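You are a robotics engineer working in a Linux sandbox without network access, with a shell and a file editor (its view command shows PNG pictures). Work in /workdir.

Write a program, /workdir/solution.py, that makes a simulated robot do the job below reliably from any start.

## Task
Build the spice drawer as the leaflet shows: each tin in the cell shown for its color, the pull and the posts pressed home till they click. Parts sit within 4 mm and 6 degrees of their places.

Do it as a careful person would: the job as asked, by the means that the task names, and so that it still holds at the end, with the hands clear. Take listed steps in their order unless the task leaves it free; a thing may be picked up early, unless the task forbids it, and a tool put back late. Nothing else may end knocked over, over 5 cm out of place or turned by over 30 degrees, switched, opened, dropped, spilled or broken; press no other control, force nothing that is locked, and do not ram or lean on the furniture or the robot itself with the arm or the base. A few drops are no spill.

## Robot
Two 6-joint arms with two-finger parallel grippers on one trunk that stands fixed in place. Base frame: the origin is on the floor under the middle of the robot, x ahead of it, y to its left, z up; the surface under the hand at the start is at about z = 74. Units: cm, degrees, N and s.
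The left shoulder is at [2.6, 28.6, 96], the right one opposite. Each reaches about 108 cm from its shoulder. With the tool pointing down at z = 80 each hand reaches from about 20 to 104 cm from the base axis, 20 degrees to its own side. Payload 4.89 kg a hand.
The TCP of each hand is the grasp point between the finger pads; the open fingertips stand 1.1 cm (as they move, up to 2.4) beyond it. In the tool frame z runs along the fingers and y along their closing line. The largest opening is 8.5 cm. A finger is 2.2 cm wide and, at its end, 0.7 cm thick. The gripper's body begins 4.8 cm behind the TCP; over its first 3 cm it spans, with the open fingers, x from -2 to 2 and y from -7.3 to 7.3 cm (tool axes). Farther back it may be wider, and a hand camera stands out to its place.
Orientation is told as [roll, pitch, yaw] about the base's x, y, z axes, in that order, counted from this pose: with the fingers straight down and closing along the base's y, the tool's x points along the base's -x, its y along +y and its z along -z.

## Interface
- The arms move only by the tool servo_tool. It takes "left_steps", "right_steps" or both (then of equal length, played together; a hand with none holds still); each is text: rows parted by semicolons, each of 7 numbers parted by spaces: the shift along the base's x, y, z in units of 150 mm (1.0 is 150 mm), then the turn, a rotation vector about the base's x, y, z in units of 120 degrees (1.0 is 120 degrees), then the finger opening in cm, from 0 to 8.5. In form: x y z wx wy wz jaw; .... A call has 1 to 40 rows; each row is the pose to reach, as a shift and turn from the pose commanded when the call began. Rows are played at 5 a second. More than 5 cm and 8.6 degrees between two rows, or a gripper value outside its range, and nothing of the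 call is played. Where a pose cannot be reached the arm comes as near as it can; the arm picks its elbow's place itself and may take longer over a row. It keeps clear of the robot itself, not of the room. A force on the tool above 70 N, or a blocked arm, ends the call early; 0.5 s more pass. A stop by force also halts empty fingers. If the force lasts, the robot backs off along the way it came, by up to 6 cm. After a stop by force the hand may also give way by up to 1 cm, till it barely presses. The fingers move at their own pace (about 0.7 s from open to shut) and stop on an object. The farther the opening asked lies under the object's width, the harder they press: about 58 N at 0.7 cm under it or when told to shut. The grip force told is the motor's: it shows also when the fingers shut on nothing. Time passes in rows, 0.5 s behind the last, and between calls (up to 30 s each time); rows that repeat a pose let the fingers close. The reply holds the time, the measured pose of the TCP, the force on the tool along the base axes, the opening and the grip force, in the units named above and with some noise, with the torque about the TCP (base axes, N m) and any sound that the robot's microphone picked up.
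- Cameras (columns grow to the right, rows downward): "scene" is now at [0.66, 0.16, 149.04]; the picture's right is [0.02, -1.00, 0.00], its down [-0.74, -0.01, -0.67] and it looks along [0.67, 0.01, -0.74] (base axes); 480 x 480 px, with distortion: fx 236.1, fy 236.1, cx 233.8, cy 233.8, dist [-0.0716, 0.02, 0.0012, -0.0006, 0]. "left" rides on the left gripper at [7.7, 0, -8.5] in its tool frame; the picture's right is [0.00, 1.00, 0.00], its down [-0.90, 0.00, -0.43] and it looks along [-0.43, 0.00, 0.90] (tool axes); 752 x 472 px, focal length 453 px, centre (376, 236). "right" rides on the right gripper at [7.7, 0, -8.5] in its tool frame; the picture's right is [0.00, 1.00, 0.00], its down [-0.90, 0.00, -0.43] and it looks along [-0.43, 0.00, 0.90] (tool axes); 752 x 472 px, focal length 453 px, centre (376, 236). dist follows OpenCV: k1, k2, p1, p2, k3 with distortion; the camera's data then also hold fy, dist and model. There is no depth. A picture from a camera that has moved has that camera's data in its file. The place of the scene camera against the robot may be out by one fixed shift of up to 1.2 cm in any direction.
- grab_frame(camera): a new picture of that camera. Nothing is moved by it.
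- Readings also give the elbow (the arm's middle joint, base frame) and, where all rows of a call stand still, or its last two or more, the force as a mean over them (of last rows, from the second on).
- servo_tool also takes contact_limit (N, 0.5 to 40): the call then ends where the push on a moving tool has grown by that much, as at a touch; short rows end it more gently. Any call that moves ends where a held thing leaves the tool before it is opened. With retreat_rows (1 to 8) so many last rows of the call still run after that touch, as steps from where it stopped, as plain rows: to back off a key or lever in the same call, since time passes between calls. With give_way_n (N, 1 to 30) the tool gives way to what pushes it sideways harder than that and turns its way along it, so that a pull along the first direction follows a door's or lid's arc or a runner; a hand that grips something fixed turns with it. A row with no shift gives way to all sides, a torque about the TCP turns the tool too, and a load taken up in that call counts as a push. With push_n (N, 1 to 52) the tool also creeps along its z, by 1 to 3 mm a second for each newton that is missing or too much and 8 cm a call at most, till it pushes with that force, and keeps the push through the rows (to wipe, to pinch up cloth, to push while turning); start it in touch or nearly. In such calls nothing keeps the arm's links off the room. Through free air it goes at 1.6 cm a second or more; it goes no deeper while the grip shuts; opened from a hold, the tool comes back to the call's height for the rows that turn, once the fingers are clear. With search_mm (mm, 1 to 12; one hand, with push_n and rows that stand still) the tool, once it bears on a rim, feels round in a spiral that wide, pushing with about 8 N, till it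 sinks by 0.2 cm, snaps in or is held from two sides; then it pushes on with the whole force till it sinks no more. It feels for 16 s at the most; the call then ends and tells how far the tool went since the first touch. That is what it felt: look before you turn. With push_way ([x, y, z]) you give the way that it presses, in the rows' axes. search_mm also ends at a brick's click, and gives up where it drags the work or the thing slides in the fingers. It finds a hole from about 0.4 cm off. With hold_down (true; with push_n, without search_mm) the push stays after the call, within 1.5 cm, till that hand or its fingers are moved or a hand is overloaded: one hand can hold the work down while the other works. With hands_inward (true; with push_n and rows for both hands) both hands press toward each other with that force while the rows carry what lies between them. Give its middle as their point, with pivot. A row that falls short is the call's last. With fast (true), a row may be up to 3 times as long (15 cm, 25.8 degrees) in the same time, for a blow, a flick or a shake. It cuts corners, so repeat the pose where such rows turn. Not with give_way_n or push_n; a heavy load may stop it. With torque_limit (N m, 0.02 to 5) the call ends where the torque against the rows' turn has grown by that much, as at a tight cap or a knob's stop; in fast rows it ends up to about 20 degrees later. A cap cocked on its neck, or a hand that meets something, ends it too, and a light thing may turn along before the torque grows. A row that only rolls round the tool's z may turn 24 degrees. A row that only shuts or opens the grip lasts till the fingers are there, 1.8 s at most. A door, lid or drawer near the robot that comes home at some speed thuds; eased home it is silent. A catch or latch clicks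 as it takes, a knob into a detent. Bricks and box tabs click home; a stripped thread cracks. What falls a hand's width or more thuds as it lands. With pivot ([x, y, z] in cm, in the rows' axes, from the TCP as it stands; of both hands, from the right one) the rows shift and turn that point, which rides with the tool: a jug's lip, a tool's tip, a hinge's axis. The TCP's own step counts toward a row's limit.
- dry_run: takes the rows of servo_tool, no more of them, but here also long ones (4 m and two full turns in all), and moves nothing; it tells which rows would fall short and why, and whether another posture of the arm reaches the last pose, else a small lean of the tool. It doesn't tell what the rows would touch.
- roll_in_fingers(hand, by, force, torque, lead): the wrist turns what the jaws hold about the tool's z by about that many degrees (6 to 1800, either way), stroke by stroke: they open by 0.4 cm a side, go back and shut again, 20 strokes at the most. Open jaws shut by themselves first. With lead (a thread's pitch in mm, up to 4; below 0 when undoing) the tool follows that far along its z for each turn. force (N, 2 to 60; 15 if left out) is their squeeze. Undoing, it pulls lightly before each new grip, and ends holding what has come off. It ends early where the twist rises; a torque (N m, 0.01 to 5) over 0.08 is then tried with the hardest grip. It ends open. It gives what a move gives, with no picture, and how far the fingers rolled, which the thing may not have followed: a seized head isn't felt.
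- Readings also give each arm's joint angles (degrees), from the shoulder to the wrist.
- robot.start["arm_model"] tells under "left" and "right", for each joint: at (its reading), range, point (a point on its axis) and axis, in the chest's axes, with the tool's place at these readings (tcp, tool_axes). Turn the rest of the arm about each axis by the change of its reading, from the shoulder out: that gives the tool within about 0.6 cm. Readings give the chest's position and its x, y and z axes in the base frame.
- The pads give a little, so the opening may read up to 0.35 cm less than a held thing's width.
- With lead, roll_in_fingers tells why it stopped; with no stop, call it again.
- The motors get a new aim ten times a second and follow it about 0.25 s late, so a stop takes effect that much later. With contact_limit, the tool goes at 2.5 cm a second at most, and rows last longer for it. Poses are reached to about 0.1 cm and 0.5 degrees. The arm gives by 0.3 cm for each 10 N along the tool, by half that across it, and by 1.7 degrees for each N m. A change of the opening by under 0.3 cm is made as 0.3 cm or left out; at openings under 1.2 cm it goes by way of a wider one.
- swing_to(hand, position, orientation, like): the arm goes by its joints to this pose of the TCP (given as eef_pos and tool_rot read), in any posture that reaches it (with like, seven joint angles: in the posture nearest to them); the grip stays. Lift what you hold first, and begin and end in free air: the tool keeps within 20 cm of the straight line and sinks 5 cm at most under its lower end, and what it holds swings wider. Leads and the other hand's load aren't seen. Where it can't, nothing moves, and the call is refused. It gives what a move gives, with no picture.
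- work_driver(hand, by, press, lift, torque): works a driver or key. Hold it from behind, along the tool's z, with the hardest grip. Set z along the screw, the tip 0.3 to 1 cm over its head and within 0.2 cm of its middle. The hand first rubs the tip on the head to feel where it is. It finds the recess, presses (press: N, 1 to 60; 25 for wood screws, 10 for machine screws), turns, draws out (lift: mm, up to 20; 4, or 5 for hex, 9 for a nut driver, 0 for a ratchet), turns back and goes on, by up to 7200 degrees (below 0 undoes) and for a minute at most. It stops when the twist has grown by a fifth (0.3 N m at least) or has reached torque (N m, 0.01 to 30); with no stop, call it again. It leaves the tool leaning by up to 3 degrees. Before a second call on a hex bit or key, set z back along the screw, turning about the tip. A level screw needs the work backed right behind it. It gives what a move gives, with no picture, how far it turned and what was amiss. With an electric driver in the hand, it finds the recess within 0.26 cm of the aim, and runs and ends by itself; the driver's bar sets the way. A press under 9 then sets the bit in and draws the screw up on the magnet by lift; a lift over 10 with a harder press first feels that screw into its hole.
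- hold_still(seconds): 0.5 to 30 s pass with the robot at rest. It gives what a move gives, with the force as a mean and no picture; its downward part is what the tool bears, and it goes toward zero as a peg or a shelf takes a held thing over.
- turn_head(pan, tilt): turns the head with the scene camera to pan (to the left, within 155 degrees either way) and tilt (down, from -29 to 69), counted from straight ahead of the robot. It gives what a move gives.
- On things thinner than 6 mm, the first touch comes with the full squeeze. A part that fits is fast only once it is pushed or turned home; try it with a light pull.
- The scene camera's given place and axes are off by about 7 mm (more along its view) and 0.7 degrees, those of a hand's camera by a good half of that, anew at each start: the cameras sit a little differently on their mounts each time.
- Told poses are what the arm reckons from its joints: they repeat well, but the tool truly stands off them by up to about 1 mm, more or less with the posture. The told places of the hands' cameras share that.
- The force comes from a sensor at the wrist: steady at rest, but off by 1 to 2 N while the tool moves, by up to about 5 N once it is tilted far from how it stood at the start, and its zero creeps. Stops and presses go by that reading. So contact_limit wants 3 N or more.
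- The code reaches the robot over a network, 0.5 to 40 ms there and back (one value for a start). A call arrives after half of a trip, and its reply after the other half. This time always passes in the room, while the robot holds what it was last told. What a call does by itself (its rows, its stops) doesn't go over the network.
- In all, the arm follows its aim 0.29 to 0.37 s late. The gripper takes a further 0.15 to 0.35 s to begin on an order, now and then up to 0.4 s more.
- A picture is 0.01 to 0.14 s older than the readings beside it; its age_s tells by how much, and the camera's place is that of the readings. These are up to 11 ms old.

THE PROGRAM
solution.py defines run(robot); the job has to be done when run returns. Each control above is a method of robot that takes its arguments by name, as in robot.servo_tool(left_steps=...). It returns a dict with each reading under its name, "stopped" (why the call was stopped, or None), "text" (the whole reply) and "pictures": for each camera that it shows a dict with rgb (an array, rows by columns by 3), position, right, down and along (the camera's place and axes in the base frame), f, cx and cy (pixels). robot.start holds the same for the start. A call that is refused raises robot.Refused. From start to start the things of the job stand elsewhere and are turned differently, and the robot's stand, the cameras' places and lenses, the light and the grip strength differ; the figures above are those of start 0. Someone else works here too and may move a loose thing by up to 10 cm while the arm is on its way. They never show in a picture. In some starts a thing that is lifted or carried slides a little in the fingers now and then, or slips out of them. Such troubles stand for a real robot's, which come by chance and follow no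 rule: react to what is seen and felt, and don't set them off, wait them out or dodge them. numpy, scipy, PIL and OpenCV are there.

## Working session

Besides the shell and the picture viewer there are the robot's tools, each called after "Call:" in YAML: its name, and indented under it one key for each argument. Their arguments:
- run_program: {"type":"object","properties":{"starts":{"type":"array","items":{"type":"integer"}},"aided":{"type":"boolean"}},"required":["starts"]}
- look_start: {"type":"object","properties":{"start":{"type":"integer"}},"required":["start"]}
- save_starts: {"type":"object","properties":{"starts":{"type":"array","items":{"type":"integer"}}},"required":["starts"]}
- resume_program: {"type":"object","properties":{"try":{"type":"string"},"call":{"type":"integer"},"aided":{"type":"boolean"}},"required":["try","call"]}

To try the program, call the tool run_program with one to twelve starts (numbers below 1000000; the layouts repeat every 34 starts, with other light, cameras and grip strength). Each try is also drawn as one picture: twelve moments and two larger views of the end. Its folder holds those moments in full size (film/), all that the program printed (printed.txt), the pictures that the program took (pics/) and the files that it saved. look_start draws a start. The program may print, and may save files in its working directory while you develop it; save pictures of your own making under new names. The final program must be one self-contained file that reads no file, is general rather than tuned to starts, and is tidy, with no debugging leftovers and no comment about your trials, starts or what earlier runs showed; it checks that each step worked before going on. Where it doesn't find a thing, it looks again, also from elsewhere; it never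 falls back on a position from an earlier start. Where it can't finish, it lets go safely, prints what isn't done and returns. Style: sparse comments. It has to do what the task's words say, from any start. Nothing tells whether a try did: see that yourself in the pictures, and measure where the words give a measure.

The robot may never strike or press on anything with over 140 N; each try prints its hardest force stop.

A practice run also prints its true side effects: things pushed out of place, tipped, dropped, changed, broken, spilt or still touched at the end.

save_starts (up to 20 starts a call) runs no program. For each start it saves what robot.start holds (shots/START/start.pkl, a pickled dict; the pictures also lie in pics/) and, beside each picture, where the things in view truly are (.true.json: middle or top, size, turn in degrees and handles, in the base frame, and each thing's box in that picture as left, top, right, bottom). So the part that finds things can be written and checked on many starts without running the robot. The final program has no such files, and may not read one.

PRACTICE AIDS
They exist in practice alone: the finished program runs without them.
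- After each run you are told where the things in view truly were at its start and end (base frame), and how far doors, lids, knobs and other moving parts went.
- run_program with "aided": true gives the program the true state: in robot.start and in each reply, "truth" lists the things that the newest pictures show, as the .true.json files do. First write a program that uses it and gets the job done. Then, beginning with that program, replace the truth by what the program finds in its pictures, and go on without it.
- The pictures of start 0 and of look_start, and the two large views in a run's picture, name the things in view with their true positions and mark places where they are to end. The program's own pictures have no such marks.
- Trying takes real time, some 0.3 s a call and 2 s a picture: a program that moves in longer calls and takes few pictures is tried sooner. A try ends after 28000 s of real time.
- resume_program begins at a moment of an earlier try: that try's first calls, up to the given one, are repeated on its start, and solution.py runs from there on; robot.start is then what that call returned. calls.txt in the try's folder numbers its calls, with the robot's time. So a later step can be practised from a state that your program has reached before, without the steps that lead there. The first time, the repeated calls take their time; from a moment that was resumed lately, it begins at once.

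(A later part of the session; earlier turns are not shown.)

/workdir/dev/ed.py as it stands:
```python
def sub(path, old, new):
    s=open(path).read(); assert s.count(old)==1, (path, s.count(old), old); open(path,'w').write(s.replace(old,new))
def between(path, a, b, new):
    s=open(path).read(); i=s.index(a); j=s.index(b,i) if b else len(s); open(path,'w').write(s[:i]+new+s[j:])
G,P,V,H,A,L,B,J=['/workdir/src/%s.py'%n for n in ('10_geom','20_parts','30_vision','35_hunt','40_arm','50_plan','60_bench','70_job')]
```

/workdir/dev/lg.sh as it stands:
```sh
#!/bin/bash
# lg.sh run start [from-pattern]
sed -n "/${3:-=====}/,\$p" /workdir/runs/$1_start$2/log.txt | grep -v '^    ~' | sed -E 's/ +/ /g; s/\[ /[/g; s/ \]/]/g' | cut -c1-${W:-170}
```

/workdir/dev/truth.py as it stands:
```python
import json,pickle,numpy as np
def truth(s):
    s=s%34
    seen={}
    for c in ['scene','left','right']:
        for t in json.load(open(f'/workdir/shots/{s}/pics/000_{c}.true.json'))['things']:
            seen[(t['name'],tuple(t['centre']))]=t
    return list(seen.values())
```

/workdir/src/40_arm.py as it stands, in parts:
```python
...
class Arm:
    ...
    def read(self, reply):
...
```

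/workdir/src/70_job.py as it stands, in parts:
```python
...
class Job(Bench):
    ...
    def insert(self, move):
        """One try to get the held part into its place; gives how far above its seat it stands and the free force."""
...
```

```bash
cd /workdir; for s in 0 8; do echo "#### $s"; W=190 dev/lg.sh 019 $s | grep -E '^(=====|DROP|TROUBLE|hunt|found|chose|again|FAILED|box again| left| SLID|draw)' | sed -n '1,200p' | cut -c1-170; done
```

```text
#### 0
===== long divider
chose long divider left 2.8 w 0.6 grip [0. 0. -0.11] [0. -0. 0.] at [74.2 0. -0.] 2.2 0
 left -0.07
===== long divider
chose long divider right 7.6 w 0.6 grip [-5.7 0. -0.29] [180. 30. 0.] at [-105.76 30. -0.] 2.2 0
 left -0.13
===== short divider
chose short divider left 0.8 w 0.6 grip [5.5 -0. -0.01] [180. -0. 0.] at [-9.63 0. 0.] 2.2 0
 left -0.03
===== short divider
chose short divider left 0.2 w 0.6 grip [5.5 -0. -0.01] [180. -0. 0.] at [-9.73 -0. 0.] 2.2 0
 left -0.04
===== short divider
chose short divider left 0.2 w 0.6 grip [5.5 -0. -0.01] [180. -0. 0.] at [-9.75 -0. 0.] 2.2 0
 left -0.03
===== front
chose front left 0.1 w 1.8 grip [0. 0. -1.01] [180. -0. 0.] at [-4.71 -0. 0.] 3.4 0
 left 0.37
TROUBLE the front is not home
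box again q 0.62 [-0.12 -0.06 0. 0. -0. 0.06]
hunt front ['#213', '#215', '#217'] q 0.76 off 0.0 [68.36 17.98 80.27] [-0. 0.01 1.]
found front [68.36 17.98 80.] [-174.72 0. 0.]
chose front left 0.0 w 1.8 grip [0. 0. -1.01] [0. -0. 0.] at [-174.79 0. 0.] 3.4 0
 left -0.02
===== pull
chose pull left 1.1 w 3.8 grip [0. 0. 1.] [180. -0. 0.] at [-96.87 -0. 0.] 5.8 0
DROP pull 3 [86.5 26.67 91.34]
TROUBLE the pull slipped out of the fingers
box again q 0.65 [-0.18 -0.03 0. 0. -0. -0.09]
hunt pull ['#276', '#278', '#281'] q 0.37 off 14.9 [100.67 31.35 75.36] [-0.02 -0.21 -0.98]
hunt pull ['#283', '#285', '#287'] q 0.55 off 0.2 [100.81 31.27 75.15] [-0.01 0.06 -1.]
found pull [100.81 31.27 74.92] [37.51 0. 180.]
chose pull left 4.9 w 3.8 grip [-0.17 -0. -2.58] [-0. 30. 180.] at [37.51 -30. -0.] 5.8 0
chose pull right 4.7 w 1.85 grip [2.83 0.22 -0.93] [150. 0. 90.] at [162.98 -20.7 -49.11] 3.8 0
chose pull left 0.1 w 3.8 grip [0. 0. 1.] [180. -0. 0.] at [22.21 20.7 -40.89] 5.8 0
 left 0.23
===== blue tin
chose blue tin right 0.7 w 5.6 grip [0. 0. 0.06] [-15. -0. 0.] at [-15. -0. 0.] 7.8 0
DROP blue tin 5 [70.04 -0.27 95.86]
TROUBLE the blue tin slipped out of the fingers
box again q 0.67 [-0.18 -0.09 -0. 0. -0. -0.36]
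hunt blue tin ['#360', '#362', '#364'] q 0.50 off 23.2 [69.27 -23.43 77.04] [1. -0.02 -0.04]
hunt blue tin ['#367', '#369', '#371'] q 0.58 off 0.1 [69.23 -23.48 76.89] [-0.56 -0.83 -0.]
found blue tin [69.23 -23.48 76.8] [21.47 90. -180.]
TROUBLE no arm can bring the blue tin to its place
box again q 0.68 [-0.15 -0.09 0. 0. -0. -0.35]
hunt blue tin ['#391', '#393', '#395'] q 0.57 off 0.0 [69.2 -23.48 76.9] [0. -1. -0.01]
found blue tin [69.2 -23.48 76.8] [21.58 90. 180.]
TROUBLE no arm can bring the blue tin to its place
box again q 0.64 [-0.15 -0.08 0. -0. -0. -0.33]
hunt blue tin ['#415', '#417', '#419'] q 0.59 off 0.0 [69.19 -23.49 76.9] [-1. -0. -0.01]
found blue tin [69.19 -23.49 76.8] [21.41 90. 180.]
TROUBLE no arm can bring the blue tin to its place
box again q 0.58 [-0.16 -0.08 0. -0. -0. -0.37]
hunt blue tin ['#439', '#441', '#443'] q 0.56 off 0.0 [69.2 -23.49 76.87] [-1. 0. -0.01]
found blue tin [69.2 -23.49 76.8] [21.46 90. 180.]
TROUBLE no arm can bring the blue tin to its place
box again q 0.64 [-0.14 -0.08 0. 0. -0. -0.33]
hunt blue tin ['#463', '#465', '#467'] q 0.54 off 0.0 [69.21 -23.47 76.88] [-1. 0. -0.01]
found blue tin [69.21 -23.47 76.8] [21.47 90. 180.]
TROUBLE no arm can bring the blue tin to its place
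FAILED blue tin no arm can bring the blue tin to its place
===== yellow tin
chose yellow tin right 0.1 w 5.6 grip [0. 0. 0.06] [-15. -0. 0.] at [-15. -0. 0.] 7.8 0
TROUBLE the yellow tin is not where it was
box again q 0.63 [-0.16 -0.08 0. 0. -0. -0.36]
again yellow tin [-0.51 -1.58 0. 0. 0. -0.06]
chose yellow tin left 0.3 w 5.6 grip [0. 0. 0.06] [-15. -0. 0.] at [-15.06 0. 0.] 7.8 0
 left -0.06
===== green tin
chose green tin right 3.2 w 5.6 grip [-0.14 -0.08 0.04] [-150. 10. 0.] at [-150. 10. 0.] 7.8 0
 left -0.15
===== red tin
chose red tin right 0.1 w 5.6 grip [0. 0. 0.06] [105. -0. 0.] at [105. 0. -0.] 7.8 0
 left -0.15
===== post
chose post right 0.1 w 1.4 grip [0. 0. -0.9] [180. -0. 0.] at [-93.31 -0. 0.] 2.8 0
DROP post 3 [77.7 -19.45 93.17]
TROUBLE the post slipped out of the fingers
box again q 0.65 [-0.03 0.06 0. -0. -0. -0.03]
hunt post ['#593', '#595', '#598'] q 0.29 off 18.4 [69.37 -2.98 75.85] [0. 1. 0.02]
hunt post ['#600', '#602', '#605'] q 0.19 off 8.5 [77.69 -1.42 74.87] [1. 0. -0.05]
hunt post ['#625', '#627', '#629'] q 0.34 off 0.0 [87.17 -44.3 75.64] [-0.19 -0.96 -0.23]
hunt post ['#631', '#633', '#635'] q 0.39 off 0.2 [87.05 -44.51 75.75] [-0.19 0.98 -0.01]
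found post [87.05 -44.51 75.75] [-108.41 90. 180.]
chose post right 0.1 w 1.4 grip [0. 0. -0.9] [180. -0. 0.] at [-93.23 0. -0.] 2.8 0
 left 0.03
===== post
chose post right 0.1 w 1.4 grip [0. 0. -0.9] [180. -0. 0.] at [-93.23 0. -0.] 2.8 0
DROP post 5 [68.32 -6.07 93.14]
TROUBLE the post slipped out of the fingers
box again q 0.60 [0.03 0.09 0. -0. -0. -0.12]
hunt post ['#699', '#701', '#703'] q 0.31 off 0.2 [87.13 -44.37 75.77] [-0.99 0.01 -0.13]
hunt post ['#705', '#707', '#709'] q 0.36 off 0.1 [87.06 -44.47 75.7] [-1. 0. 0.07]
hunt post ['#729', '#731', '#733'] q 0.35 off 0.1 [87.11 -44.38 75.76] [-0.99 0. -0.11]
hunt post ['#735', '#737', '#739'] q 0.34 off 0.1 [87.04 -44.5 75.73] [-1. 0. 0.02]
hunt post ['#759', '#761', '#763'] q 0.37 off 0.1 [87.06 -44.46 75.75] [-1. 0. 0.05]
found post [87.06 -44.46 75.75] [70.75 90. -0.]
hunt post ['#765', '#767', '#769'] q 0.25 off 10.8 [77.03 0.37 74.67] [-1. -0. 0.]
hunt post ['#771', '#773', '#775'] q 0.19 off 11.7 [70.42 -9.24 76.79] [-0.45 -0.88 -0.17]
hunt post ['#794', '#796', '#798'] q 0.26 off 7.3 [75.17 2.87 77.07] [-0.06 -1. -0.02]
hunt post ['#800', '#803', '#805'] q 0.30 off 0.8 [75.71 3.41 77.91] [-0.07 0.93 0.35]
hunt post ['#825', '#827', '#829'] q 0.28 off 8.0 [75.15 3.46 79.01] [-0.06 1. -0.04]
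FAILED post the post was not found
===== post
chose post right 2.7 w 1.4 grip [-0.37 0.1 -0.96] [165. 16. 0.] at [-108.15 16. -0.] 2.8 0
DROP post 6 [75.27 4.2 93.09]
TROUBLE the post slipped out of the fingers
box again q 0.65 [0.04 0.09 0. 0. -0. -0.13]
hunt post ['#861', '#863', '#866'] q 0.35 off 10.6 [76.19 15.22 76.1] [-0.05 -0.98 -0.17]
hunt post ['#868', '#870', '#872'] q 0.34 off 13.5 [66.34 5.98 77.03] [0.46 -0.83 0.33]
hunt post ['#893', '#895', '#897'] q 0.28 off 4.0 [88.57 -47.04 75.37] [-0.41 -0.48 0.78]
hunt post ['#899', '#901', '#903'] q 0.29 off 1.5 [87.22 -46.33 76.22] [-0.01 -0.9 -0.43]
hunt post ['#922', '#924', '#926'] q 0.29 off 0.1 [69.06 -3.48 77.19] [0. 1. 0.02]
found post [76.19 15.22 76.1] [6.85 80.28 -180.]
TROUBLE no arm can bring the post to its place
box again q 0.64 [0.01 0.09 0. -0. -0. -0.12]
hunt post ['#946', '#948', '#951'] q 0.27 off 1.5 [75.84 16.65 75.62] [-1. -0.01 -0.04]
hunt post ['#953', '#955', '#957'] q 0.30 off 0.6 [76.41 16.72 75.78] [-1. 0.01 -0.01]
hunt post ['#978', '#980', '#982'] q 0.33 off 0.1 [87.1 -44.35 75.76] [0.92 -0.37 -0.14]
hunt post ['#984', '#986', '#988'] q 0.36 off 0.2 [86.97 -44.44 76.03] [0.94 -0.35 0.01]
hunt post ['#1008', '#1010', '#1012'] q 0.34 off 0.0 [87.05 -44.46 75.8] [0.93 0.38 0.05]
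found post [86.97 -44.44 76.03] [-108.29 90. 0.]
TROUBLE no arm can bring the post to its place
box again q 0.68 [0.04 0.07 0. -0. -0. -0.08]
hunt post ['#1032', '#1034', '#1036'] q 0.33 off 0.2 [87.13 -44.4 75.75] [-0.99 0. -0.1]
hunt post ['#1038', '#1040', '#1042'] q 0.35 off 0.1 [87.08 -44.46 75.68] [-1. 0. 0.08]
hunt post ['#1061', '#1063', '#1065'] q 0.34 off 41.6 [87.07 -44.4 75.9] [-1. -0. 0.08]
hunt post ['#1068', '#1070', '#1072'] q 0.39 off 3.1 [88.78 -47.03 75.24] [0.01 0.95 -0.31]
found post [88.78 -47.03 75.24] [159.71 72.15 -180.]
TROUBLE no arm can bring the post to its place
box again q 0.65 [0.03 0.08 0. -0. -0. -0.13]
hunt post ['#1092', '#1094', '#1096'] q 0.25 off 3.6 [87.06 -43.92 76.24] [0.44 0.54 -0.72]
hunt post ['#1098', '#1100', '#1102'] q 0.39 off 0.5 [87.02 -44.43 75.95] [-0.37 0.93 0.05]
hunt post ['#1122', '#1124', '#1126'] q 0.36 off 0.7 [87.32 -43.68 75.83] [0.77 -0.64 0.05]
hunt post ['#1128', '#1130', '#1132'] q 0.36 off 0.9 [87.03 -44.52 75.77] [-0.97 0.24 0.01]
found post [87.02 -44.43 75.95] [72.55 90. 0.]
TROUBLE no arm can bring the post to its place
box again q 0.57 [0.04 0.09 0. -0. -0. -0.12]
hunt post ['#1152', '#1154', '#1156'] q 0.31 off 0.1 [87.12 -44.36 75.78] [-0.99 0. -0.13]
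hunt post ['#1158', '#1160', '#1162'] q 0.38 off 0.1 [87.06 -44.46 75.71] [-1. 0. 0.05]
hunt post ['#1182', '#1184', '#1186'] q 0.36 off 0.1 [87.08 -44.44 75.69] [-1. -0. 0.09]
hunt post ['#1188', '#1190', '#1192'] q 0.36 off 0.1 [87.05 -44.53 75.7] [-1. -0. -0.]
found post [87.06 -44.46 75.71] [70.21 90. 0.]
TROUBLE no arm can bring the post to its place
FAILED post no arm can bring the post to its place
===== post
===== rail
chose rail right 0.7 w 1.4 grip [-4.4 0. 1.1] [0. -0. 0.] at [161.48 0. 0.] 2.6 0
DROP rail 6 [73.47 -15.5 91.16]
TROUBLE the rail slipped out of the fingers
box again q 0.61 [0.05 0.09 0. 0. -0. -0.11]
again rail [-0.02 -0.01 0. -0. -0. 0.04]
hunt rail ['#1224', '#1226', '#1228'] q 0.73 off 12.5 [76.84 -22.94 76.43] [-0.12 0.99 0.09]
hunt rail ['#1230', '#1232', '#1234'] q 0.79 off 20.4 [78.29 -43.33 76.23] [0. 0.05 1.]
hunt rail ['#1236', '#1238', '#1240'] q 0.70 off 0.1 [78.28 -43.27 76.19] [0. 0.02 1.]
found rail [78.28 -43.27 76.1] [-18.47 -0. 0.]
chose rail right 0.7 w 1.4 grip [-4.4 0. 1.1] [0. -0. 0.] at [-18.47 -0. 0.] 2.6 0
 left -0.13
===== rail
chose rail right 1.3 w 1.4 grip [4.4 -0. 1.1] [180. -0. 0.] at [-18.44 0. 0.] 2.6 0
TROUBLE the rail is not where it was
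box again q 0.64 [0.06 0.06 -0. -0. 0. -0.02]
again rail [-10.87 -38.86 0. -0. 0. -70.81]
TROUBLE no arm can bring the rail to its place
box again q 0.67 [0.07 0.05 -0. -0. -0. -0.01]
again rail [0.34 -0.58 -0. -0. 0. -0.08]
TROUBLE no arm can bring the rail to its place
box again q 0.67 [0.07 0.06 -0. -0. 0. -0.01]
again rail [-0.04 0.58 0. 0. -0. 0.05]
TROUBLE no arm can bring the rail to its place
box again q 0.64 [0.07 0.08 0. -0. -0. -0.01]
again rail [3.83 -0.61 0. -0. -0. -0.25]
TROUBLE no arm can bring the rail to its place
box again q 0.63 [0.05 0.06 0. -0. -0. -0.03]
again rail [0.48 0.02 0. 0. 0. -0.04]
TROUBLE no arm can bring the rail to its place
FAILED rail no arm can bring the rail to its place
#### 8
===== long divider
chose long divider left 3.9 w 0.6 grip [0.36 0. -0.16] [0. 15. 0.] at [91.78 15. -0.] 2.2 0
DROP long divider 6 [68.6 4.41 93.17]
TROUBLE the long divider slipped out of the fingers
box again q 0.85 [0. -0.03 0. 0. 0. 0.04]
again long divider [0.01 -0. 0. 0. -0. 0.09]
hunt long divider ['#70', '#72', '#74'] q 0.76 off 3.1 [71.33 2.56 78.03] [-0.22 -0.98 0.01]
found long divider [71.33 2.56 78.03] [91.69 12.62 -89.63]
chose long divider left 4.2 w 5.4 grip [-5.96 -1.2 -2.7] [0. -0. 90.] at [91.69 12.62 0.37] 7.0 0
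chose long divider right 1.0 w 0.6 grip [0. 0. -0.11] [0. -0. 0.] at [-155. -0. -45.] 2.2 0
 left 0.02
===== long divider
chose long divider left 6.1 w 0.6 grip [0.7 0. -0.29] [0. 30. 0.] at [91.78 30. 0.] 2.2 0
 left -0.1
===== short divider
chose short divider left 0.2 w 0.6 grip [5.5 -0. -0.01] [180. -0. 0.] at [-12.36 -0. -0.] 2.2 0
DROP short divider 2 [64.23 37.88 97.48]
TROUBLE the short divider slipped out of the fingers
box again q 0.79 [-0.01 0. -0. -0. -0. 0.]
again short divider [0. -0.01 0. -0. -0. 0.09]
again short divider [0.01 -0.03 0. -0. -0. 0.06]
hunt short divider ['#158', '#160', '#163'] q 0.46 off 5.6 [68.78 42.48 77.41] [0. -0.29 0.96]
hunt short divider ['#166', '#168', '#170'] q 0.44 off 0.9 [68.57 41.57 77.33] [-0. 0.06 1.]
hunt short divider ['#172', '#174', '#176'] q 0.48 off 0.0 [68.58 41.58 77.32] [-0. -0.05 -1.]
found short divider [68.58 41.58 77.32] [167.72 0. -180.]
chose short divider left 6.5 w 0.6 grip [9.36 -0. -5.37] [-180. 45. -180.] at [-12.28 -45. -0.] 2.2 0
chose short divider right 7.6 w 0.6 grip [0.7 0. -0.19] [0. 30. 0.] at [90. -52.5 -0.] 2.2 0
 left 2.66
 left 2.67
 left 2.65
TROUBLE the short divider would not go in
box again q 0.87 [0.03 0.01 0. 0. 0. -0.02]
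again short divider [-0.03 -0.05 0. -0. -0. -0.17]
again short divider [-0.02 -0.03 0. 0. -0. -0.18]
hunt short divider ['#264', '#266', '#268'] q 0.65 off 0.2 [69.23 10.89 80.99] [-0.2 0.01 -0.98]
found short divider [69.23 10.89 80.99] [-177.96 11.27 179.63]
chose short divider right 5.8 w 0.6 grip [3.02 -0. -5.37] [-180. 45. -180.] at [1.56 -56.27 0.66] 2.2 0
chose short divider left 5.7 w 0.6 grip [0.7 0. -0.19] [0. 30. 0.] at [-90. -52.5 -0.] 2.2 0
 left -0.02
===== short divider
chose short divider left 0.2 w 0.6 grip [5.5 -0. -0.01] [180. -0. 0.] at [-12.47 0. 0.] 2.2 0
 left -0.05
===== short divider
chose short divider left 0.2 w 0.6 grip [5.5 -0. -0.01] [180. -0. 0.] at [-12.49 0. 0.] 2.2 0
 left -0.03
===== front
chose front left 0.0 w 1.8 grip [0. 0. -1.01] [180. -0. 0.] at [5.19 -0. 0.] 3.4 0
 left -0.1
===== pull
chose pull left 1.7 w 3.8 grip [0. 0. 1.] [180. -0. 0.] at [-151.87 0. -0.] 5.8 0
DROP pull 6 [83.03 31.32 91.69]
TROUBLE the pull slipped out of the fingers
box again q 0.85 [-0. 0.04 -0. -0. -0. -0.02]
hunt pull ['#402', '#404', '#406'] q 0.36 off 16.8 [99.19 26.7 79.37] [-0.93 0.06 -0.36]
hunt pull ['#408', '#410', '#412'] q 0.31 off 1.3 [100.46 26.84 78.75] [0.97 -0.18 -0.18]
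hunt pull ['#432', '#434', '#436'] q 0.45 off 1.2 [100.55 26.93 78.95] [0.98 -0.16 -0.12]
found pull [100.55 26.93 78.95] [-174.49 -78.66 -127.]
chose pull left 5.0 w 1.85 grip [1.78 0.07 -0.92] [135. 0. 90.] at [139.77 53.54 -11.48] 3.8 0
chose pull right 1.8 w 3.8 grip [0. 0. 1.] [180. -0. 0.] at [-119.74 30. -35.26] 5.8 0
TROUBLE the fingers missed the pull
box again q 0.88 [0.01 0.04 -0. -0. 0. -0.02]
hunt pull ['#463', '#465', '#467'] q 0.35 off 0.8 [100.3 26.13 78.35] [-0.96 -0.13 0.27]
hunt pull ['#469', '#471', '#473'] q 0.40 off 1.6 [100.15 27.72 78.73] [0.94 -0.34 0.01]
hunt pull ['#475', '#477', '#479'] q 0.38 off 1.1 [100.52 26.73 78.83] [-0.99 -0.14 0.07]
hunt pull ['#481', '#483', '#485'] q 0.42 off 0.2 [100.68 26.87 78.65] [-0.98 0.15 -0.14]
found pull [100.68 26.87 78.65] [6.54 78.53 132.79]
chose pull left 5.1 w 1.85 grip [-2.64 -0.07 -0.93] [-45. -0. 90.] at [133.98 52.77 -12.91] 3.8 0
chose pull right 1.7 w 3.8 grip [0.22 -0. 0.98] [180. -10. 0.] at [33.11 -31.72 38.87] 5.8 0
TROUBLE the fingers missed the pull
box again q 0.86 [0.01 0.05 -0. -0. -0. -0.01]
hunt pull ['#512', '#514', '#516'] q 0.35 off 1.0 [100.26 27.75 78.58] [-0.94 0.34 0.02]
hunt pull ['#518', '#520', '#522'] q 0.35 off 0.6 [100.73 27.42 79.14] [0.98 -0.18 0.02]
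hunt pull ['#542', '#544', '#546'] q 0.47 off 1.3 [100.09 27.68 79.89] [-0.97 -0.2 -0.1]
found pull [100.09 27.68 79.89] [-61.59 76.99 -116.01]
chose pull left 6.2 w 3.8 grip [-3.62 -0. -2.] [-0. 30. 180.] at [-109.31 52.6 19.45] 5.8 0
chose pull right 4.7 w 1.85 grip [2.83 0.22 -0.93] [150. 0. 90.] at [162.98 -20.7 -49.11] 3.8 0
chose pull left 0.0 w 3.8 grip [0. 0. 1.] [180. -0. 0.] at [22.21 20.7 -40.89] 5.8 0
TROUBLE the fingers missed the pull
box again q 0.86 [0.02 0.05 0. 0. -0. -0.02]
hunt pull ['#573', '#575', '#577'] q 0.45 off 0.6 [100.06 27.11 79.69] [0.97 -0.19 -0.12]
hunt pull ['#579', '#581', '#583'] q 0.47 off 0.3 [99.89 26.88 79.93] [-0.99 -0.16 0.06]
found pull [99.89 26.88 79.93] [-16.52 80.17 -70.3]
chose pull left 4.8 w 1.85 grip [-0.91 0.07 -0.93] [45. 0. -90.] at [139.47 54.13 -5.63] 3.8 0
chose pull right 1.7 w 3.8 grip [0.22 -0. 0.98] [180. -10. 0.] at [146.89 -31.72 -38.87] 5.8 0
TROUBLE the fingers missed the pull
box again q 0.87 [0.01 0.04 -0. -0. 0. -0.]
hunt pull ['#610', '#612', '#614'] q 0.46 off 0.3 [99.96 27.16 79.16] [0.95 -0.26 -0.14]
hunt pull ['#616', '#618', '#620'] q 0.53 off 0.5 [100.25 26.77 78.95] [-0.98 -0.19 0.07]
found pull [100.25 26.77 78.95] [-11.16 78.5 -68.95]
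chose pull left 5.0 w 1.85 grip [-1.78 0.07 -0.93] [45. 0. -90.] at [142.18 55.53 -7.27] 3.8 0
chose pull right 1.7 w 3.8 grip [0.22 -0. 0.98] [180. -10. 0.] at [146.89 -31.72 -38.87] 5.8 0
TROUBLE the fingers missed the pull
FAILED pull the fingers missed the pull
===== blue tin
chose blue tin right 0.6 w 5.6 grip [0. 0. 0.06] [15. -0. 0.] at [15. -0. -0.] 7.8 0
DROP blue tin 2 [69.56 -19.59 95.82]
TROUBLE the blue tin slipped out of the fingers
box again q 0.86 [0.01 0.02 -0. -0. -0. 0.01]
hunt blue tin ['#658', '#660', '#662'] q 0.72 off 6.9 [74.43 -24.37 76.74] [0.99 -0.16 -0.]
found blue tin [74.43 -24.37 76.8] [-165.45 90. -180.]
chose blue tin right 3.0 w 5.6 grip [-0.56 -0. -3.9] [0. 90. 180.] at [-165.45 -0. -0.] 7.8 0
chose blue tin left 0.0 w 5.6 grip [0. 0. 0.06] [0. -0. 0.] at [90. 45. -0.] 7.8 0
 left 0.06
===== yellow tin
chose yellow tin right 1.9 w 5.6 grip [0. 0. 0.06] [15. -0. 0.] at [15. -0. -0.] 7.8 0
DROP yellow tin 4 [76.79 -6.67 93.59]
TROUBLE the yellow tin slipped out of the fingers
box again q 0.87 [0.01 0.08 0. -0. 0. -0.02]
hunt yellow tin ['#724', '#726', '#729'] q 0.65 off 21.9 [96.6 -16.13 76.76] [0.99 -0.12 -0.]
hunt yellow tin ['#732', '#734', '#736'] q 0.65 off 0.0 [96.63 -16.13 76.82] [0.99 -0.15 -0.01]
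found yellow tin [96.63 -16.13 76.8] [-114.78 90. -180.]
chose yellow tin right 5.2 w 5.6 grip [-0.78 -0. -6.64] [-180. -75. 180.] at [65.22 -15. 0.] 7.8 0
chose yellow tin left 0.0 w 5.6 grip [0. 0. 0.06] [0. -0. 0.] at [90. 52.5 -0.] 7.8 0
 left 0.05
===== green tin
chose green tin right 5.2 w 5.6 grip [-0.46 -0.12 -0.07] [-165. 30. 0.] at [-165. 30. -0.] 7.8 0
 left -0.0
===== red tin
chose red tin right 0.0 w 5.6 grip [0. 0. 0.06] [75. -0. 0.] at [75. 0. -0.] 7.8 0
 left -0.07
===== post
chose post right 0.1 w 1.4 grip [0. 0. -0.9] [15. -0. 0.] at [113.05 -0. -0.] 2.8 0
DROP post 3 [78.08 -19.05 93.14]
TROUBLE the post slipped out of the fingers
box again q 0.85 [-0.01 -0.02 0. -0. -0. -0.01]
hunt post ['#846', '#848', '#851'] q 0.58 off 16.7 [84.6 -34.33 76.02] [0.21 0.73 -0.65]
hunt post ['#853', '#855', '#858'] q 0.58 off 0.0 [84.59 -34.29 76.04] [0.21 0.74 -0.64]
found post [84.59 -34.29 76.04] [103.82 50.27 -180.]
chose post right 0.1 w 1.4 grip [0. 0. -0.9] [15. -0. 0.] at [113.22 -0. 0.] 2.8 0
 left 0.1
===== post
chose post right 0.1 w 1.4 grip [0. 0. -0.9] [15. -0. 0.] at [113.22 -0. 0.] 2.8 0
 left 0.08
===== post
chose post right 2.4 w 1.4 grip [-0.33 0.19 -0.96] [150. 16. 0.] at [-111.78 16. -0.] 2.8 0
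 left 0.09
===== post
TROUBLE no arm can bring the post to its place
box again q 0.85 [-0. -0.03 0. -0. -0. -0.02]
hunt post ['#967', '#969', '#972'] q 0.48 off 0.0 [84.59 -34.31 76.09] [0.41 0.65 -0.64]
hunt post ['#974', '#976', '#979'] q 0.55 off 0.0 [84.58 -34.3 76.05] [0.22 -0.73 -0.64]
found post [84.58 -34.3 76.05] [103.9 49.93 -180.]
TROUBLE no arm can bring the post to its place
box again q 0.83 [0.02 -0.04 0. -0. -0. -0.]
hunt post ['#999', '#1001', '#1004'] q 0.47 off 0.0 [84.58 -34.29 76.1] [-0.09 -0.76 -0.65]
hunt post ['#1006', '#1008', '#1011'] q 0.57 off 0.0 [84.58 -34.3 76.09] [0.18 -0.74 -0.64]
found post [84.58 -34.3 76.09] [103.85 49.84 -180.]
TROUBLE no arm can bring the post to its place
box again q 0.85 [0.02 -0.03 -0. -0. 0. -0.01]
hunt post ['#1031', '#1033', '#1036'] q 0.48 off 0.0 [84.57 -34.29 76.07] [-0.08 0.76 -0.64]
hunt post ['#1038', '#1040', '#1043'] q 0.56 off 0.0 [84.57 -34.3 76.08] [-0.08 0.76 -0.64]
found post [84.57 -34.3 76.08] [103.7 50.15 -180.]
TROUBLE no arm can bring the post to its place
box again q 0.86 [-0. -0.02 -0. -0. 0. -0.02]
hunt post ['#1063', '#1065', '#1068'] q 0.48 off 0.0 [84.58 -34.29 76.09] [-0.32 -0.69 -0.64]
hunt post ['#1070', '#1072', '#1075'] q 0.57 off 0.0 [84.58 -34.29 76.1] [0.32 -0.69 -0.65]
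found post [84.58 -34.29 76.1] [103.95 49.72 -180.]
TROUBLE no arm can bring the post to its place
box again q 0.85 [0.01 -0.03 -0. 0. 0. -0.04]
hunt post ['#1095', '#1097', '#1100'] q 0.48 off 0.0 [84.58 -34.3 76.06] [0.2 -0.74 -0.64]
hunt post ['#1102', '#1104', '#1107'] q 0.56 off 0.0 [84.59 -34.3 76.08] [0.31 -0.7 -0.64]
found post [84.59 -34.3 76.08] [103.79 50.1 -180.]
TROUBLE no arm can bring the post to its place
FAILED post no arm can bring the post to its place
===== rail
chose rail right 1.0 w 1.4 grip [4.4 -0. 1.1] [180. -0. 0.] at [-1.74 -0. -0.] 2.6 0
DROP rail 5 [66.62 -17.54 90.98]
TROUBLE the rail slipped out of the fingers
box again q 0.86 [0.01 -0.05 -0. -0. -0. -0.01]
again rail [0. -0.03 0. -0. -0. 0.02]
hunt rail ['#1139', '#1141', '#1143'] q 0.70 off 10.2 [71.26 -30.47 74.48] [-0. 0.02 1.]
found rail [71.26 -30.47 74.5] [153.79 0. 0.]
chose rail right 4.2 w 1.4 grip [0. 0. 1.48] [0. -0. 0.] at [153.79 0. 0.] 2.6 0
 left -0.06
===== rail
chose rail right 1.0 w 1.4 grip [4.4 -0. 1.1] [180. -0. 0.] at [-1.7 0. 0.] 2.6 0
DROP rail 5 [69.27 -22.46 90.96]
TROUBLE the rail slipped out of the fingers
box again q 0.81 [-0.03 -0.03 0. 0. -0. -0.03]
hunt rail ['#1199', '#1201', '#1203'] q 0.79 off 9.3 [71.04 -28.85 75.81] [-0.11 0.01 0.99]
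found rail [71.04 -28.85 75.81] [-166.38 6.14 0.49]
chose rail right 4.5 w 1.4 grip [-0.44 0. 1.1] [180. -15. 0.] at [13.76 -21.14 -0.52] 2.6 0
 left -0.09
```

```bash
cd /workdir; grep -l "left the tool" runs/*/log.txt | tr '\n' ' '; echo; for f in $(grep -l "left the tool" runs/0[01]*/log.txt | grep -v -E '018|019_start(0|2|3|8)/'); do echo "## $f"; grep -E '^=====|left the tool|^DROP' $f | grep -B1 -A1 "left the tool" | cut -c1-150 | grep -v '^--'; done | head -70
```

```text
runs/013_start19/log.txt runs/017_start21/log.txt runs/017_start33/log.txt runs/019_start21/log.txt 
## runs/013_start19/log.txt
===== long divider
    ~69 t: 137.9 r [ 65.19 -53.98  93.19] [39.8  0.2  0.2] e [14.09  4.59] F [ 0.3  0.5 -0.6] M [-0.1   0.05  0.  ] w 0.0  stopped in row 5 (right han
## runs/017_start21/log.txt
===== short divider
    ~96 t: 192.0 l [71.53 33.52 97.36] [-9.9 -0.1  0.1] e [29.52 77.29] F [0.1 0.1 0.1] M [0.   0.03 0.01] w 0.0  heard: thud | stopped in row 6 (left
===== short divider
## runs/017_start33/log.txt
===== post
    ~394 t: 697.0 r [ 81.71 -12.27  93.07] [85.8  0.2 -0.1] e [3.15 0.37] F [0.6 0.4 0. ] M [-0.03  0.08 -0.01] w 0.0  heard: thud | stopped in row 9 
## runs/019_start21/log.txt
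===== short divider
    ~262 t: 474.2 l [71.53 24.22 97.33] [-19.3   0.3   0.3] e [19.92 67.88] F [0.3 0.1 1.1] M [ 0.    0.08 -0.02] w 0.0  heard: thud | stopped in row 
```

```bash
cd /workdir; ls runs/019_start0; cat runs/019_start0/printed.txt | tail -5; ls runs | sed 's/_start/ /' | awk '{a[$1]=a[$1]" "$2} END{for(k in a) print k, a[k]}' | sort; cat dev/t_rescue.py dev/t_x.py | head -120
```

```text
bench.pkl
calls.txt
film
film.png
log.txt
mounts.pkl
pics
printed.txt
solution.py
views.pkl
The spice drawer is built.
003  8
004  8
005  8
006  8
007  8
008  8
009  8
010  0 1 11 19 2 21 23 24 25 3 31 33
011  17 19 32 4
012  17 19 32 4
013  17 19 32 4
014  32
015  32
016  32
017  1 11 14 19 21 22 23 26 29 31 33 5
018  0 17 2 3 4 8
019  0 17 2 21 3 8
from t_plan import *
rng=np.random.default_rng(1)
ATT={'long':[(0,90)],'short':[(0,-90)],'rail':[(0,90),(0,0)],'pull':[(0,180),(0,31)],'post':[(90,0)]*2,'blue':[(90,0)],'red':[(90,0),(180,0)]}
want=sys.argv[1].split(',')
def drop(J,part,pitch,roll):
    sh=part.shape;things=S.Solids(J.around(part));stand=S.Solids([J.stand()])
    for k in range(300):
        u=rng.uniform(0,.7);p=part.home[:3,3]*(1-u)+J.box.pose[:3,3]*u+rng.normal(0,4,3)
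        T=S.pose(p,rng.uniform(0,360) if sh.high[0]<9 else S.angles(part.home)[0]+rng.normal(0,25),pitch,roll)@S.pose(-sh.middle)
        pts=S.apply(T,np.r_[sh.edges[:,0],S.core_and_shell(sh)[0]])
        dz=74-pts[:,2].min() if sh.period or pitch!=90 else 74+sh.high[0]-p[2]
        T=S.raised(T,dz);pts[:,2]+=dz
        if stand.distance(pts).min()<1 or not np.all(np.abs(S.apply(S.inv(J.table),pts)[:,:2])<(35,60)): continue
        for up in (0,2.4,6.2) if sh.high[0]>9 else (0,):
            if things.distance(pts+(0,0,up)).min()>(0.1 if not up else -0.02): return S.raised(T,up),up,things.distance(pts+(0,0,up)).min()
if __name__=='__main__':
 for n in map(int,sys.argv[2:]):
    J=job(n);out=[];fake(J,[]);done=set()
    for sh,seat in J.steps():
      part=J.stock(sh)[0];key=sh.name.split()[0]
      for pitch,roll in ATT.get(key,[]) if (key in want or want==['all']) and sh not in done else []:
        r=drop(J,part,pitch,roll)
        if not r: out.append(key[:2]+' noplace');continue
        part.pose=r[0];t=time.time();plan=J.first_with_way(J.moves(seat,[part])) or J.relay(part,seat);t=time.time()-t
        if plan: out.append('%s%d:%s(%.0fs)'%(key[:2],roll+pitch,''.join(m.arm.name[0] for m in plan),t))
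        else: out.append('%s%d:NONE[%d takes, gap %.1f, at %.0f %.0f +%d](%.0fs)'%(key[:2],roll+pitch,sum(len(list(J.takes(part,a))) for a in J.arms),r[2],*r[0][:2,3],r[1],t))
        part.pose=part.home
      done.add(sh);part.seat=seat;J.set_box(J.box.pose)
    print(n,' '.join(out),flush=True)
from t_plan import *
def draw(J,extra=(),sc=4):
    im=np.full((130*sc,170*sc,3),255,np.uint8)
    for T,solids,c in [(J.table,S.TABLE.solids,(220,255,220))]+[(*t.rest,(140,180,210)) for t in J.things]+[(t.pose,t.shape.solids,(128,128,128)) for t in J.things]+[(*J.stand(),(255,200,200))]+list(extra):
        for s in solids:
            P=S.apply(T,s[:3]+s[3:6]*np.array(list(S.itertools.product((1,-1),repeat=3))))[:,:2];h=cv2.convexHull(np.c_[(85-P[:,1])*sc,(130-P[:,0])*sc].astype(np.int32))
            cv2.fillConvexPoly(im,h,c);cv2.polylines(im,[h],True,(0,0,0))
    for y in (-42,42): cv2.circle(im,((85-y)*sc,124*sc),6,(0,0,255),-1)
    return im
if __name__=='__main__':
    ims=[]
    for n in (0,2,8,17,11,19):
        J=job(n);fake(J,[]);sp=J.spots(J.stock(S.SHORT)[0])[:40:4];ims.append(draw(J,[(T,S.SHORT.solids,(0,0,255)) for T in sp]))
    cv2.imwrite('../tmp/w.png',np.vstack([np.hstack(ims[:3]),np.hstack(ims[3:])]))
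    d='/workdir/runs/018_start8';V=runviews(d);th=pickle.load(open(d+'/bench.pkl','rb'))[2];ims=[]
    for name,T in th:
        if 'yellow' in name or 'red' in name:
            p=T[:3,3]-(0,0,4);vs=[v for k,v in V.items() if k<45 and v.shows(np.array([p+(0,0,4),p-(0,0,4)])).all()]
            for v in sorted(vs,key=lambda v:-np.linalg.norm((v.eye[:3,3]-p)[:2])/np.linalg.norm(v.eye[:3,3]-p)**2)[:2]:
                im=cv2.getRectSubPix(cv2.imread(v.file),(160,160),tuple(map(float,v.project(p[None])[0])));ims.append(cv2.resize(im,(400,400),interpolation=cv2.INTER_CUBIC))
    cv2.imwrite('../tmp/v.png',np.hstack(ims))
```

```bash
cd /workdir; cat dev/pics.py dev/data.py dev/t_hunt.py; python3 dev/pics.py 019_start0 3 625 631 635 593 861 866; ls runs/019_start0/film
```

```text
from data import *
d='/workdir/runs/'+sys.argv[1];V=runviews(d);ns=list(map(int,sys.argv[3:]));cols=int(sys.argv[2])
ims=[]
for n in ns:
    k=min(x for x in V if x>=n);im=pic(V[k].file)['rgb'][::-1,::-1,::-1].astype(float)
    im=(255*np.clip(im/np.quantile(im,.995),0,1)**0.65).astype(np.uint8).copy();cv2.putText(im,str(k),(5,20),0,.7,(0,255,255),2);ims.append(im)
while len(ims)%cols: ims.append(ims[0]*0)
cv2.imwrite('/workdir/tmp/v.png',np.vstack([np.hstack(ims[i:i+cols]) for i in range(0,len(ims),cols)]))
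import json,glob,pickle,cv2,numpy as np,sys,os
sys.path.insert(0,'/workdir/dev')
from truth import truth
def pic(f):
    j=json.load(open(f[:-4]+'.json'));j['rgb']=cv2.imread(f)[...,::-1].copy();j['file']=f;return j
def files(d):
    fs=[f for f in sorted(glob.glob(d+'/pics/*.png')) if not os.path.basename(f).startswith('000')]
    L=json.load(open(d+'/log.json'));return list(zip(L['log'],fs)),np.array(L['table'])
sys.path.insert(0,'/workdir')
import types
def load():
    m=types.ModuleType('S');exec(compile(''.join(open(f).read()+'\n' for f in sorted(glob.glob('/workdir/src/*.py'))),'src','exec'),m.__dict__);return m
S=load()
np.set_printoptions(precision=3,suppress=True,linewidth=200)
def num(d): return int(d.rstrip('/').split('start')[-1])
def views(d):
    st=pickle.load(open(f'/workdir/shots/{num(d)}/start.pkl','rb'));cams={h:S.Camera(st,h) for h in ('left','right')}
    fs,table=files(d);out=[]
    for t,f in fs:
        v=S.View(pic(f),cams['left' if 'left' in f else 'right'],8.5);v.tag=t;v.file=f;v.tone=S.table_tone(v,table);out.append(v)
    return out,cams,table
def true_things(n):
    out=[];names={'salt':'blue','curry':'yellow','basil':'green','paprika':'red'};posts=[]
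    for t in truth(n):
        c=np.array(t['centre']);w=t['yaw'];k=t['name']
        mk=lambda sh,dw=0:S.pose((*c[:2],74+sh.top),w+dw)
        if 'box' in k: out.append((S.BOX,mk(S.BOX)@S.pose((.5,0,0))))
        elif 'long' in k: out.append((S.LONG,mk(S.LONG)))
        elif 'short' in k: out.append((S.SHORT,mk(S.SHORT)))
        elif 'front' in k: out.append((S.FRONT,mk(S.FRONT,-90)))
        elif 'pull' in k: out.append((S.PULL,mk(S.PULL,-90)))
        elif 'tin' in k: sh=S.TINS[names[k.split()[0]]];out.append((sh,mk(sh)))
        elif 'gallery' in k: out.append((S.RAIL,mk(S.RAIL)))
        elif 'post' in k: posts.append(mk(S.POST))
    P=max(posts,key=lambda T:T[1,3])
    out+=[(S.POST,P@S.pose((4.2*i,0,0))) for i in range(4)]+[(S.POST_RACK,P@S.pose((6.3,0,-4.8)))]
    return out
def overlay(v,items,around=(),sc=2,g=0.6):
    im=cv2.resize(pic(v.file)['rgb'][...,::-1],None,fx=sc,fy=sc,interpolation=cv2.INTER_CUBIC);im=(255*(im/255.)**g).astype(np.uint8)
    for sh,T in items:
        e=S.Edges(v,sh,T,[(U,s.solids) for s,U in items if U is not T]+list(around))
        for p,m in zip(e.pixels,e.match()):
            cv2.circle(im,tuple(np.round(((p+.5)*sc-.5)*16).astype(int)),16,(0,255,0) if m>.4 else (0,0,255),-1,cv2.LINE_AA,4)
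    return np.ascontiguousarray(im[::-1,::-1])
def calviews(d):
    V,cams,table=views(d)
    for h,e in pickle.load(open(f'/workdir/tmp/cal{num(d)}.pkl','rb')).items(): cams[h].error=e
    return V,cams,table
import copy
def runviews(d):
    st=pickle.load(open(f'/workdir/shots/{num(d)%34}/start.pkl','rb')) if not os.path.exists(d+'/mounts.pkl') else None
    fs=[f for f in sorted(glob.glob(d+'/pics/*.png')) if not os.path.basename(f).startswith('000') and 'scene' not in f]
    out={}
    for rec,f in zip(pickle.load(open(d+'/views.pkl','rb')),fs):
        n,name,err,fingers=rec[:4]
        if st: cam=S.Camera(st,name)
        else: cam=S.Camera.__new__(S.Camera);cam.name=name;cam.bias_turn,cam.bias_shift=pickle.load(open(d+'/mounts.pkl','rb'))[name];cam.tone=rec[4]
        cam.error=err;v=S.View(pic(f),cam,8.5);v.fingers=fingers;v.file=f;v.number='#%d'%n;out[n]=v
    return out
from data import *
import time
names={s.name:s for s in [S.BOX,S.POST_RACK,*S.STOCK]}
rows=[]
want=sys.argv[1].split(',');starts=list(map(int,sys.argv[2:])) or (0,2,3,4,8,17)
for n in starts:
    d='/workdir/runs/018_start%d'%n;V=runviews(d);groups,spots,things,table=pickle.load(open(d+'/drops.pkl','rb'))
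    around=[(T,s) for _,T,s,r in things]+[(T,r) for _,T,s,r in things if r]
    around.append((pickle.load(open(d+'/bench.pkl','rb'))[1]@S.pose(pitch=30),[S.block((-0.7,6),(-22,22),(0,30.5))]))
    sv=[V[int(x[1:])] for x in groups['survey']]
    for v in sv: v.tone=S.table_tone(v,table)
    ims=[]
    for k,(name,p,home) in enumerate(spots):
        if not any(w in name for w in want) or (name=='post' and spots[k-1][0]=='post'): continue
        sh=names[name];t0=time.time()
        views=sv+[V[int(x[1:])] for x in groups[k]]
        F=S.find_fallen(sh,views,S.pose((*p[:2],74),S.angles(table)[0]),(20,20) if 'long' not in name else (26,26),around)
        q,T=F
        print(n,name,'%.0fs'%(time.time()-t0),'mid',S.apply(T,(sh.low+sh.high)/2).round(1),'z',T[:3,2].round(2),'%.2f'%q,flush=True)
        P=S.apply(T,S.core_and_shell(sh)[0])
        for v in sorted(views,key=lambda v:S.gap(v.eye,T)[0]-40*v.shows(P,around).mean())[:2]:
            im=overlay(v,[(sh,T)],around,sc=2);px=v.project(P).mean(0);h=int(np.clip(np.ptp(v.project(P),axis=0).max()*1.3,110,420))
            c=((v.size-px)*2);im=cv2.getRectSubPix(im,(2*h,2*h),tuple(map(float,c)));im=cv2.resize(im,(300,300),interpolation=cv2.INTER_AREA)
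            cv2.putText(im,'%d %s'%(n,name),(5,15),0,.5,(0,255,255),1);ims.append(im)
    rows+=ims
while len(rows)%6: rows.append(rows[0]*0)
cv2.imwrite('../tmp/%s.png'%os.environ.get('O','v'),np.vstack([np.hstack(rows[i:i+6]) for i in range(0,len(rows),6)]))
00_0s.png
01_58s.png
02_172s.png
03_269s.png
04_427s.png
05_673s.png
06_1054s.png
07_1298s.png
08_1603s.png
09_2001s.png
10_2736s.png
11_3039s.png
```

View /workdir/tmp/v.png

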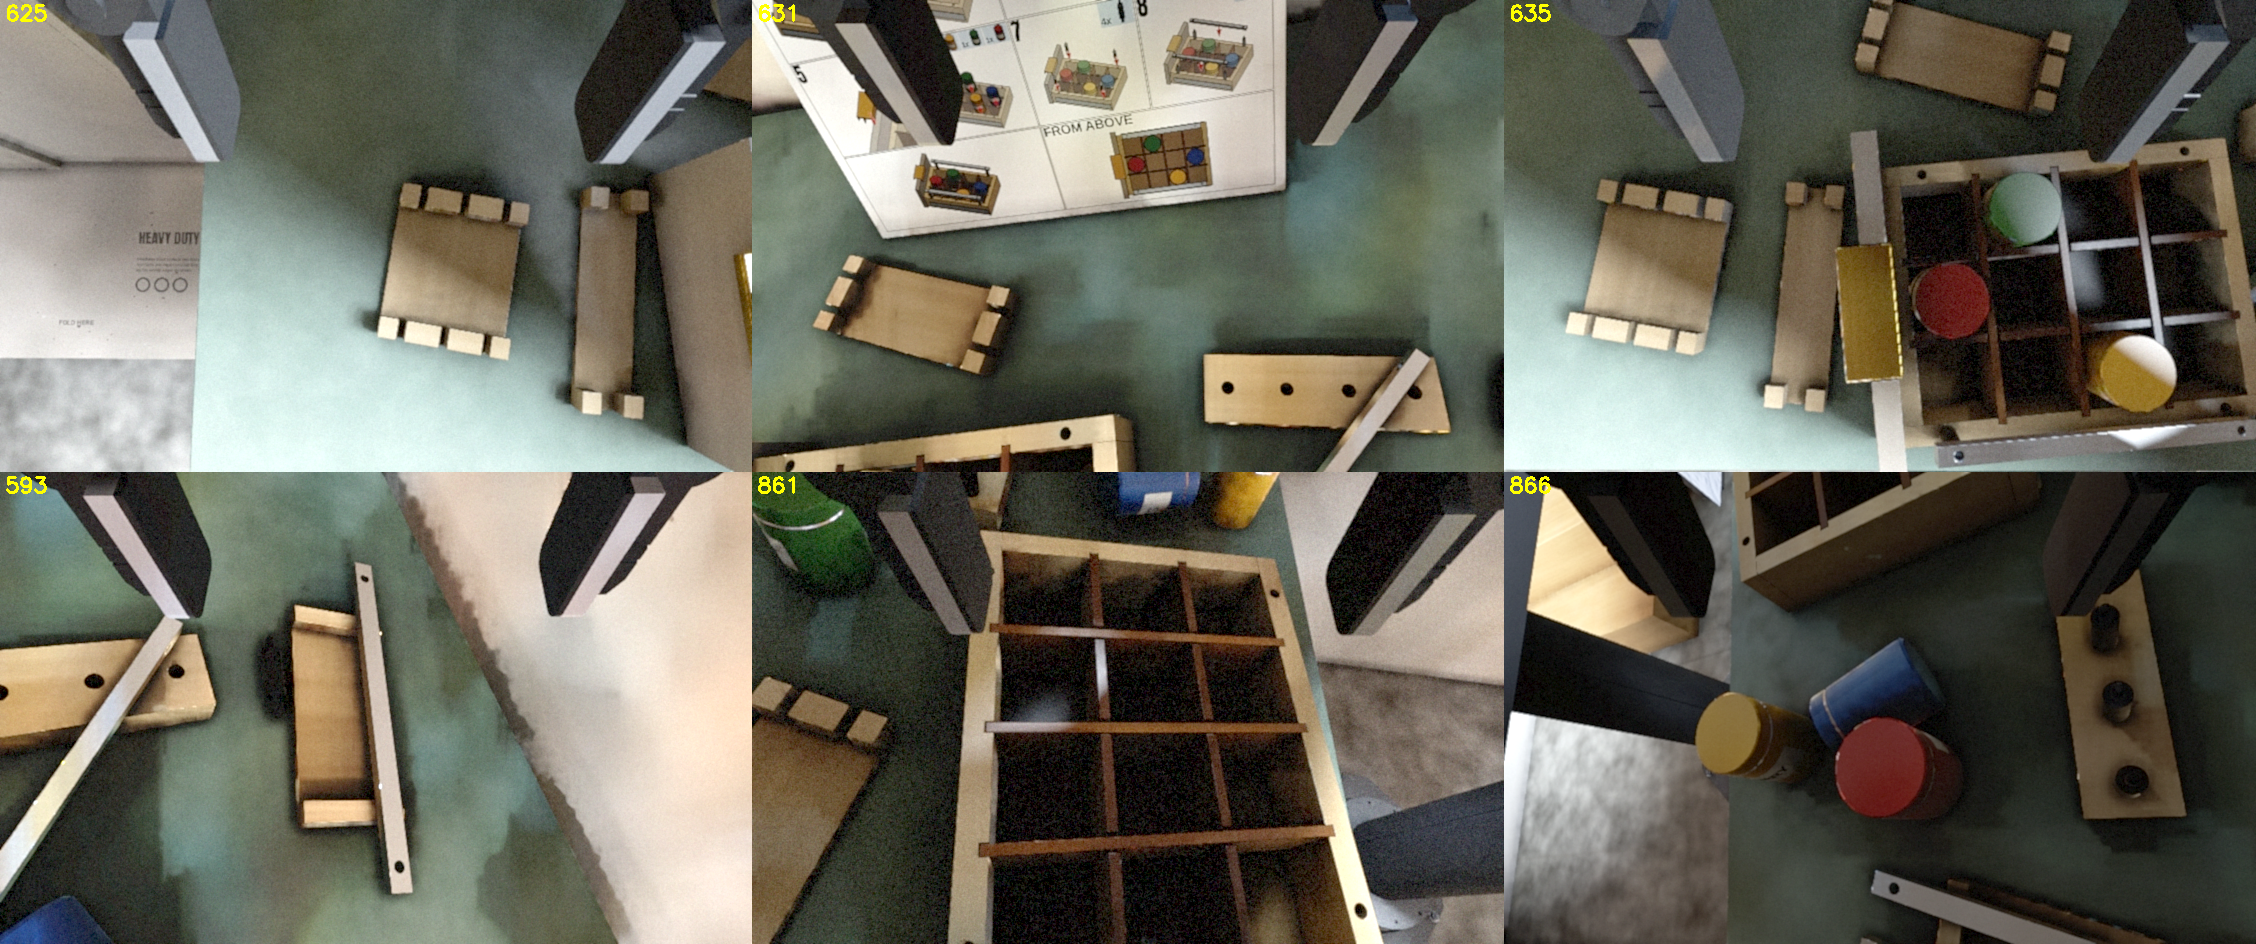

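```bash
cd /workdir; python3 - <<'E'
import sys;sys.path.insert(0,'dev')
from ed import *
s=open('dev/data.py').read()
s=s.replace("fs=[f for f in sorted(glob.glob(d+'/pics/*.png')) if not os.path.basename(f).startswith('000') and 'scene' not in f]","fs=[f for f in sorted(glob.glob(d+'/pics/*.png'),key=lambda f:int(os.path.basename(f).split('_')[0])) if not os.path.basename(f).startswith('000') and 'scene' not in f]")
open('dev/data.py','w').write(s)
E
python3 dev/pics.py 019_start0 3 625 631 635 800 861 866; python3 -c "
import cv2;im=cv2.imread('/workdir/tmp/v.png');cv2.imwrite('/workdir/tmp/v.png',cv2.resize(im,None,fx=.75,fy=.75,interpolation=cv2.INTER_AREA))"
```

```text
(no output)
```

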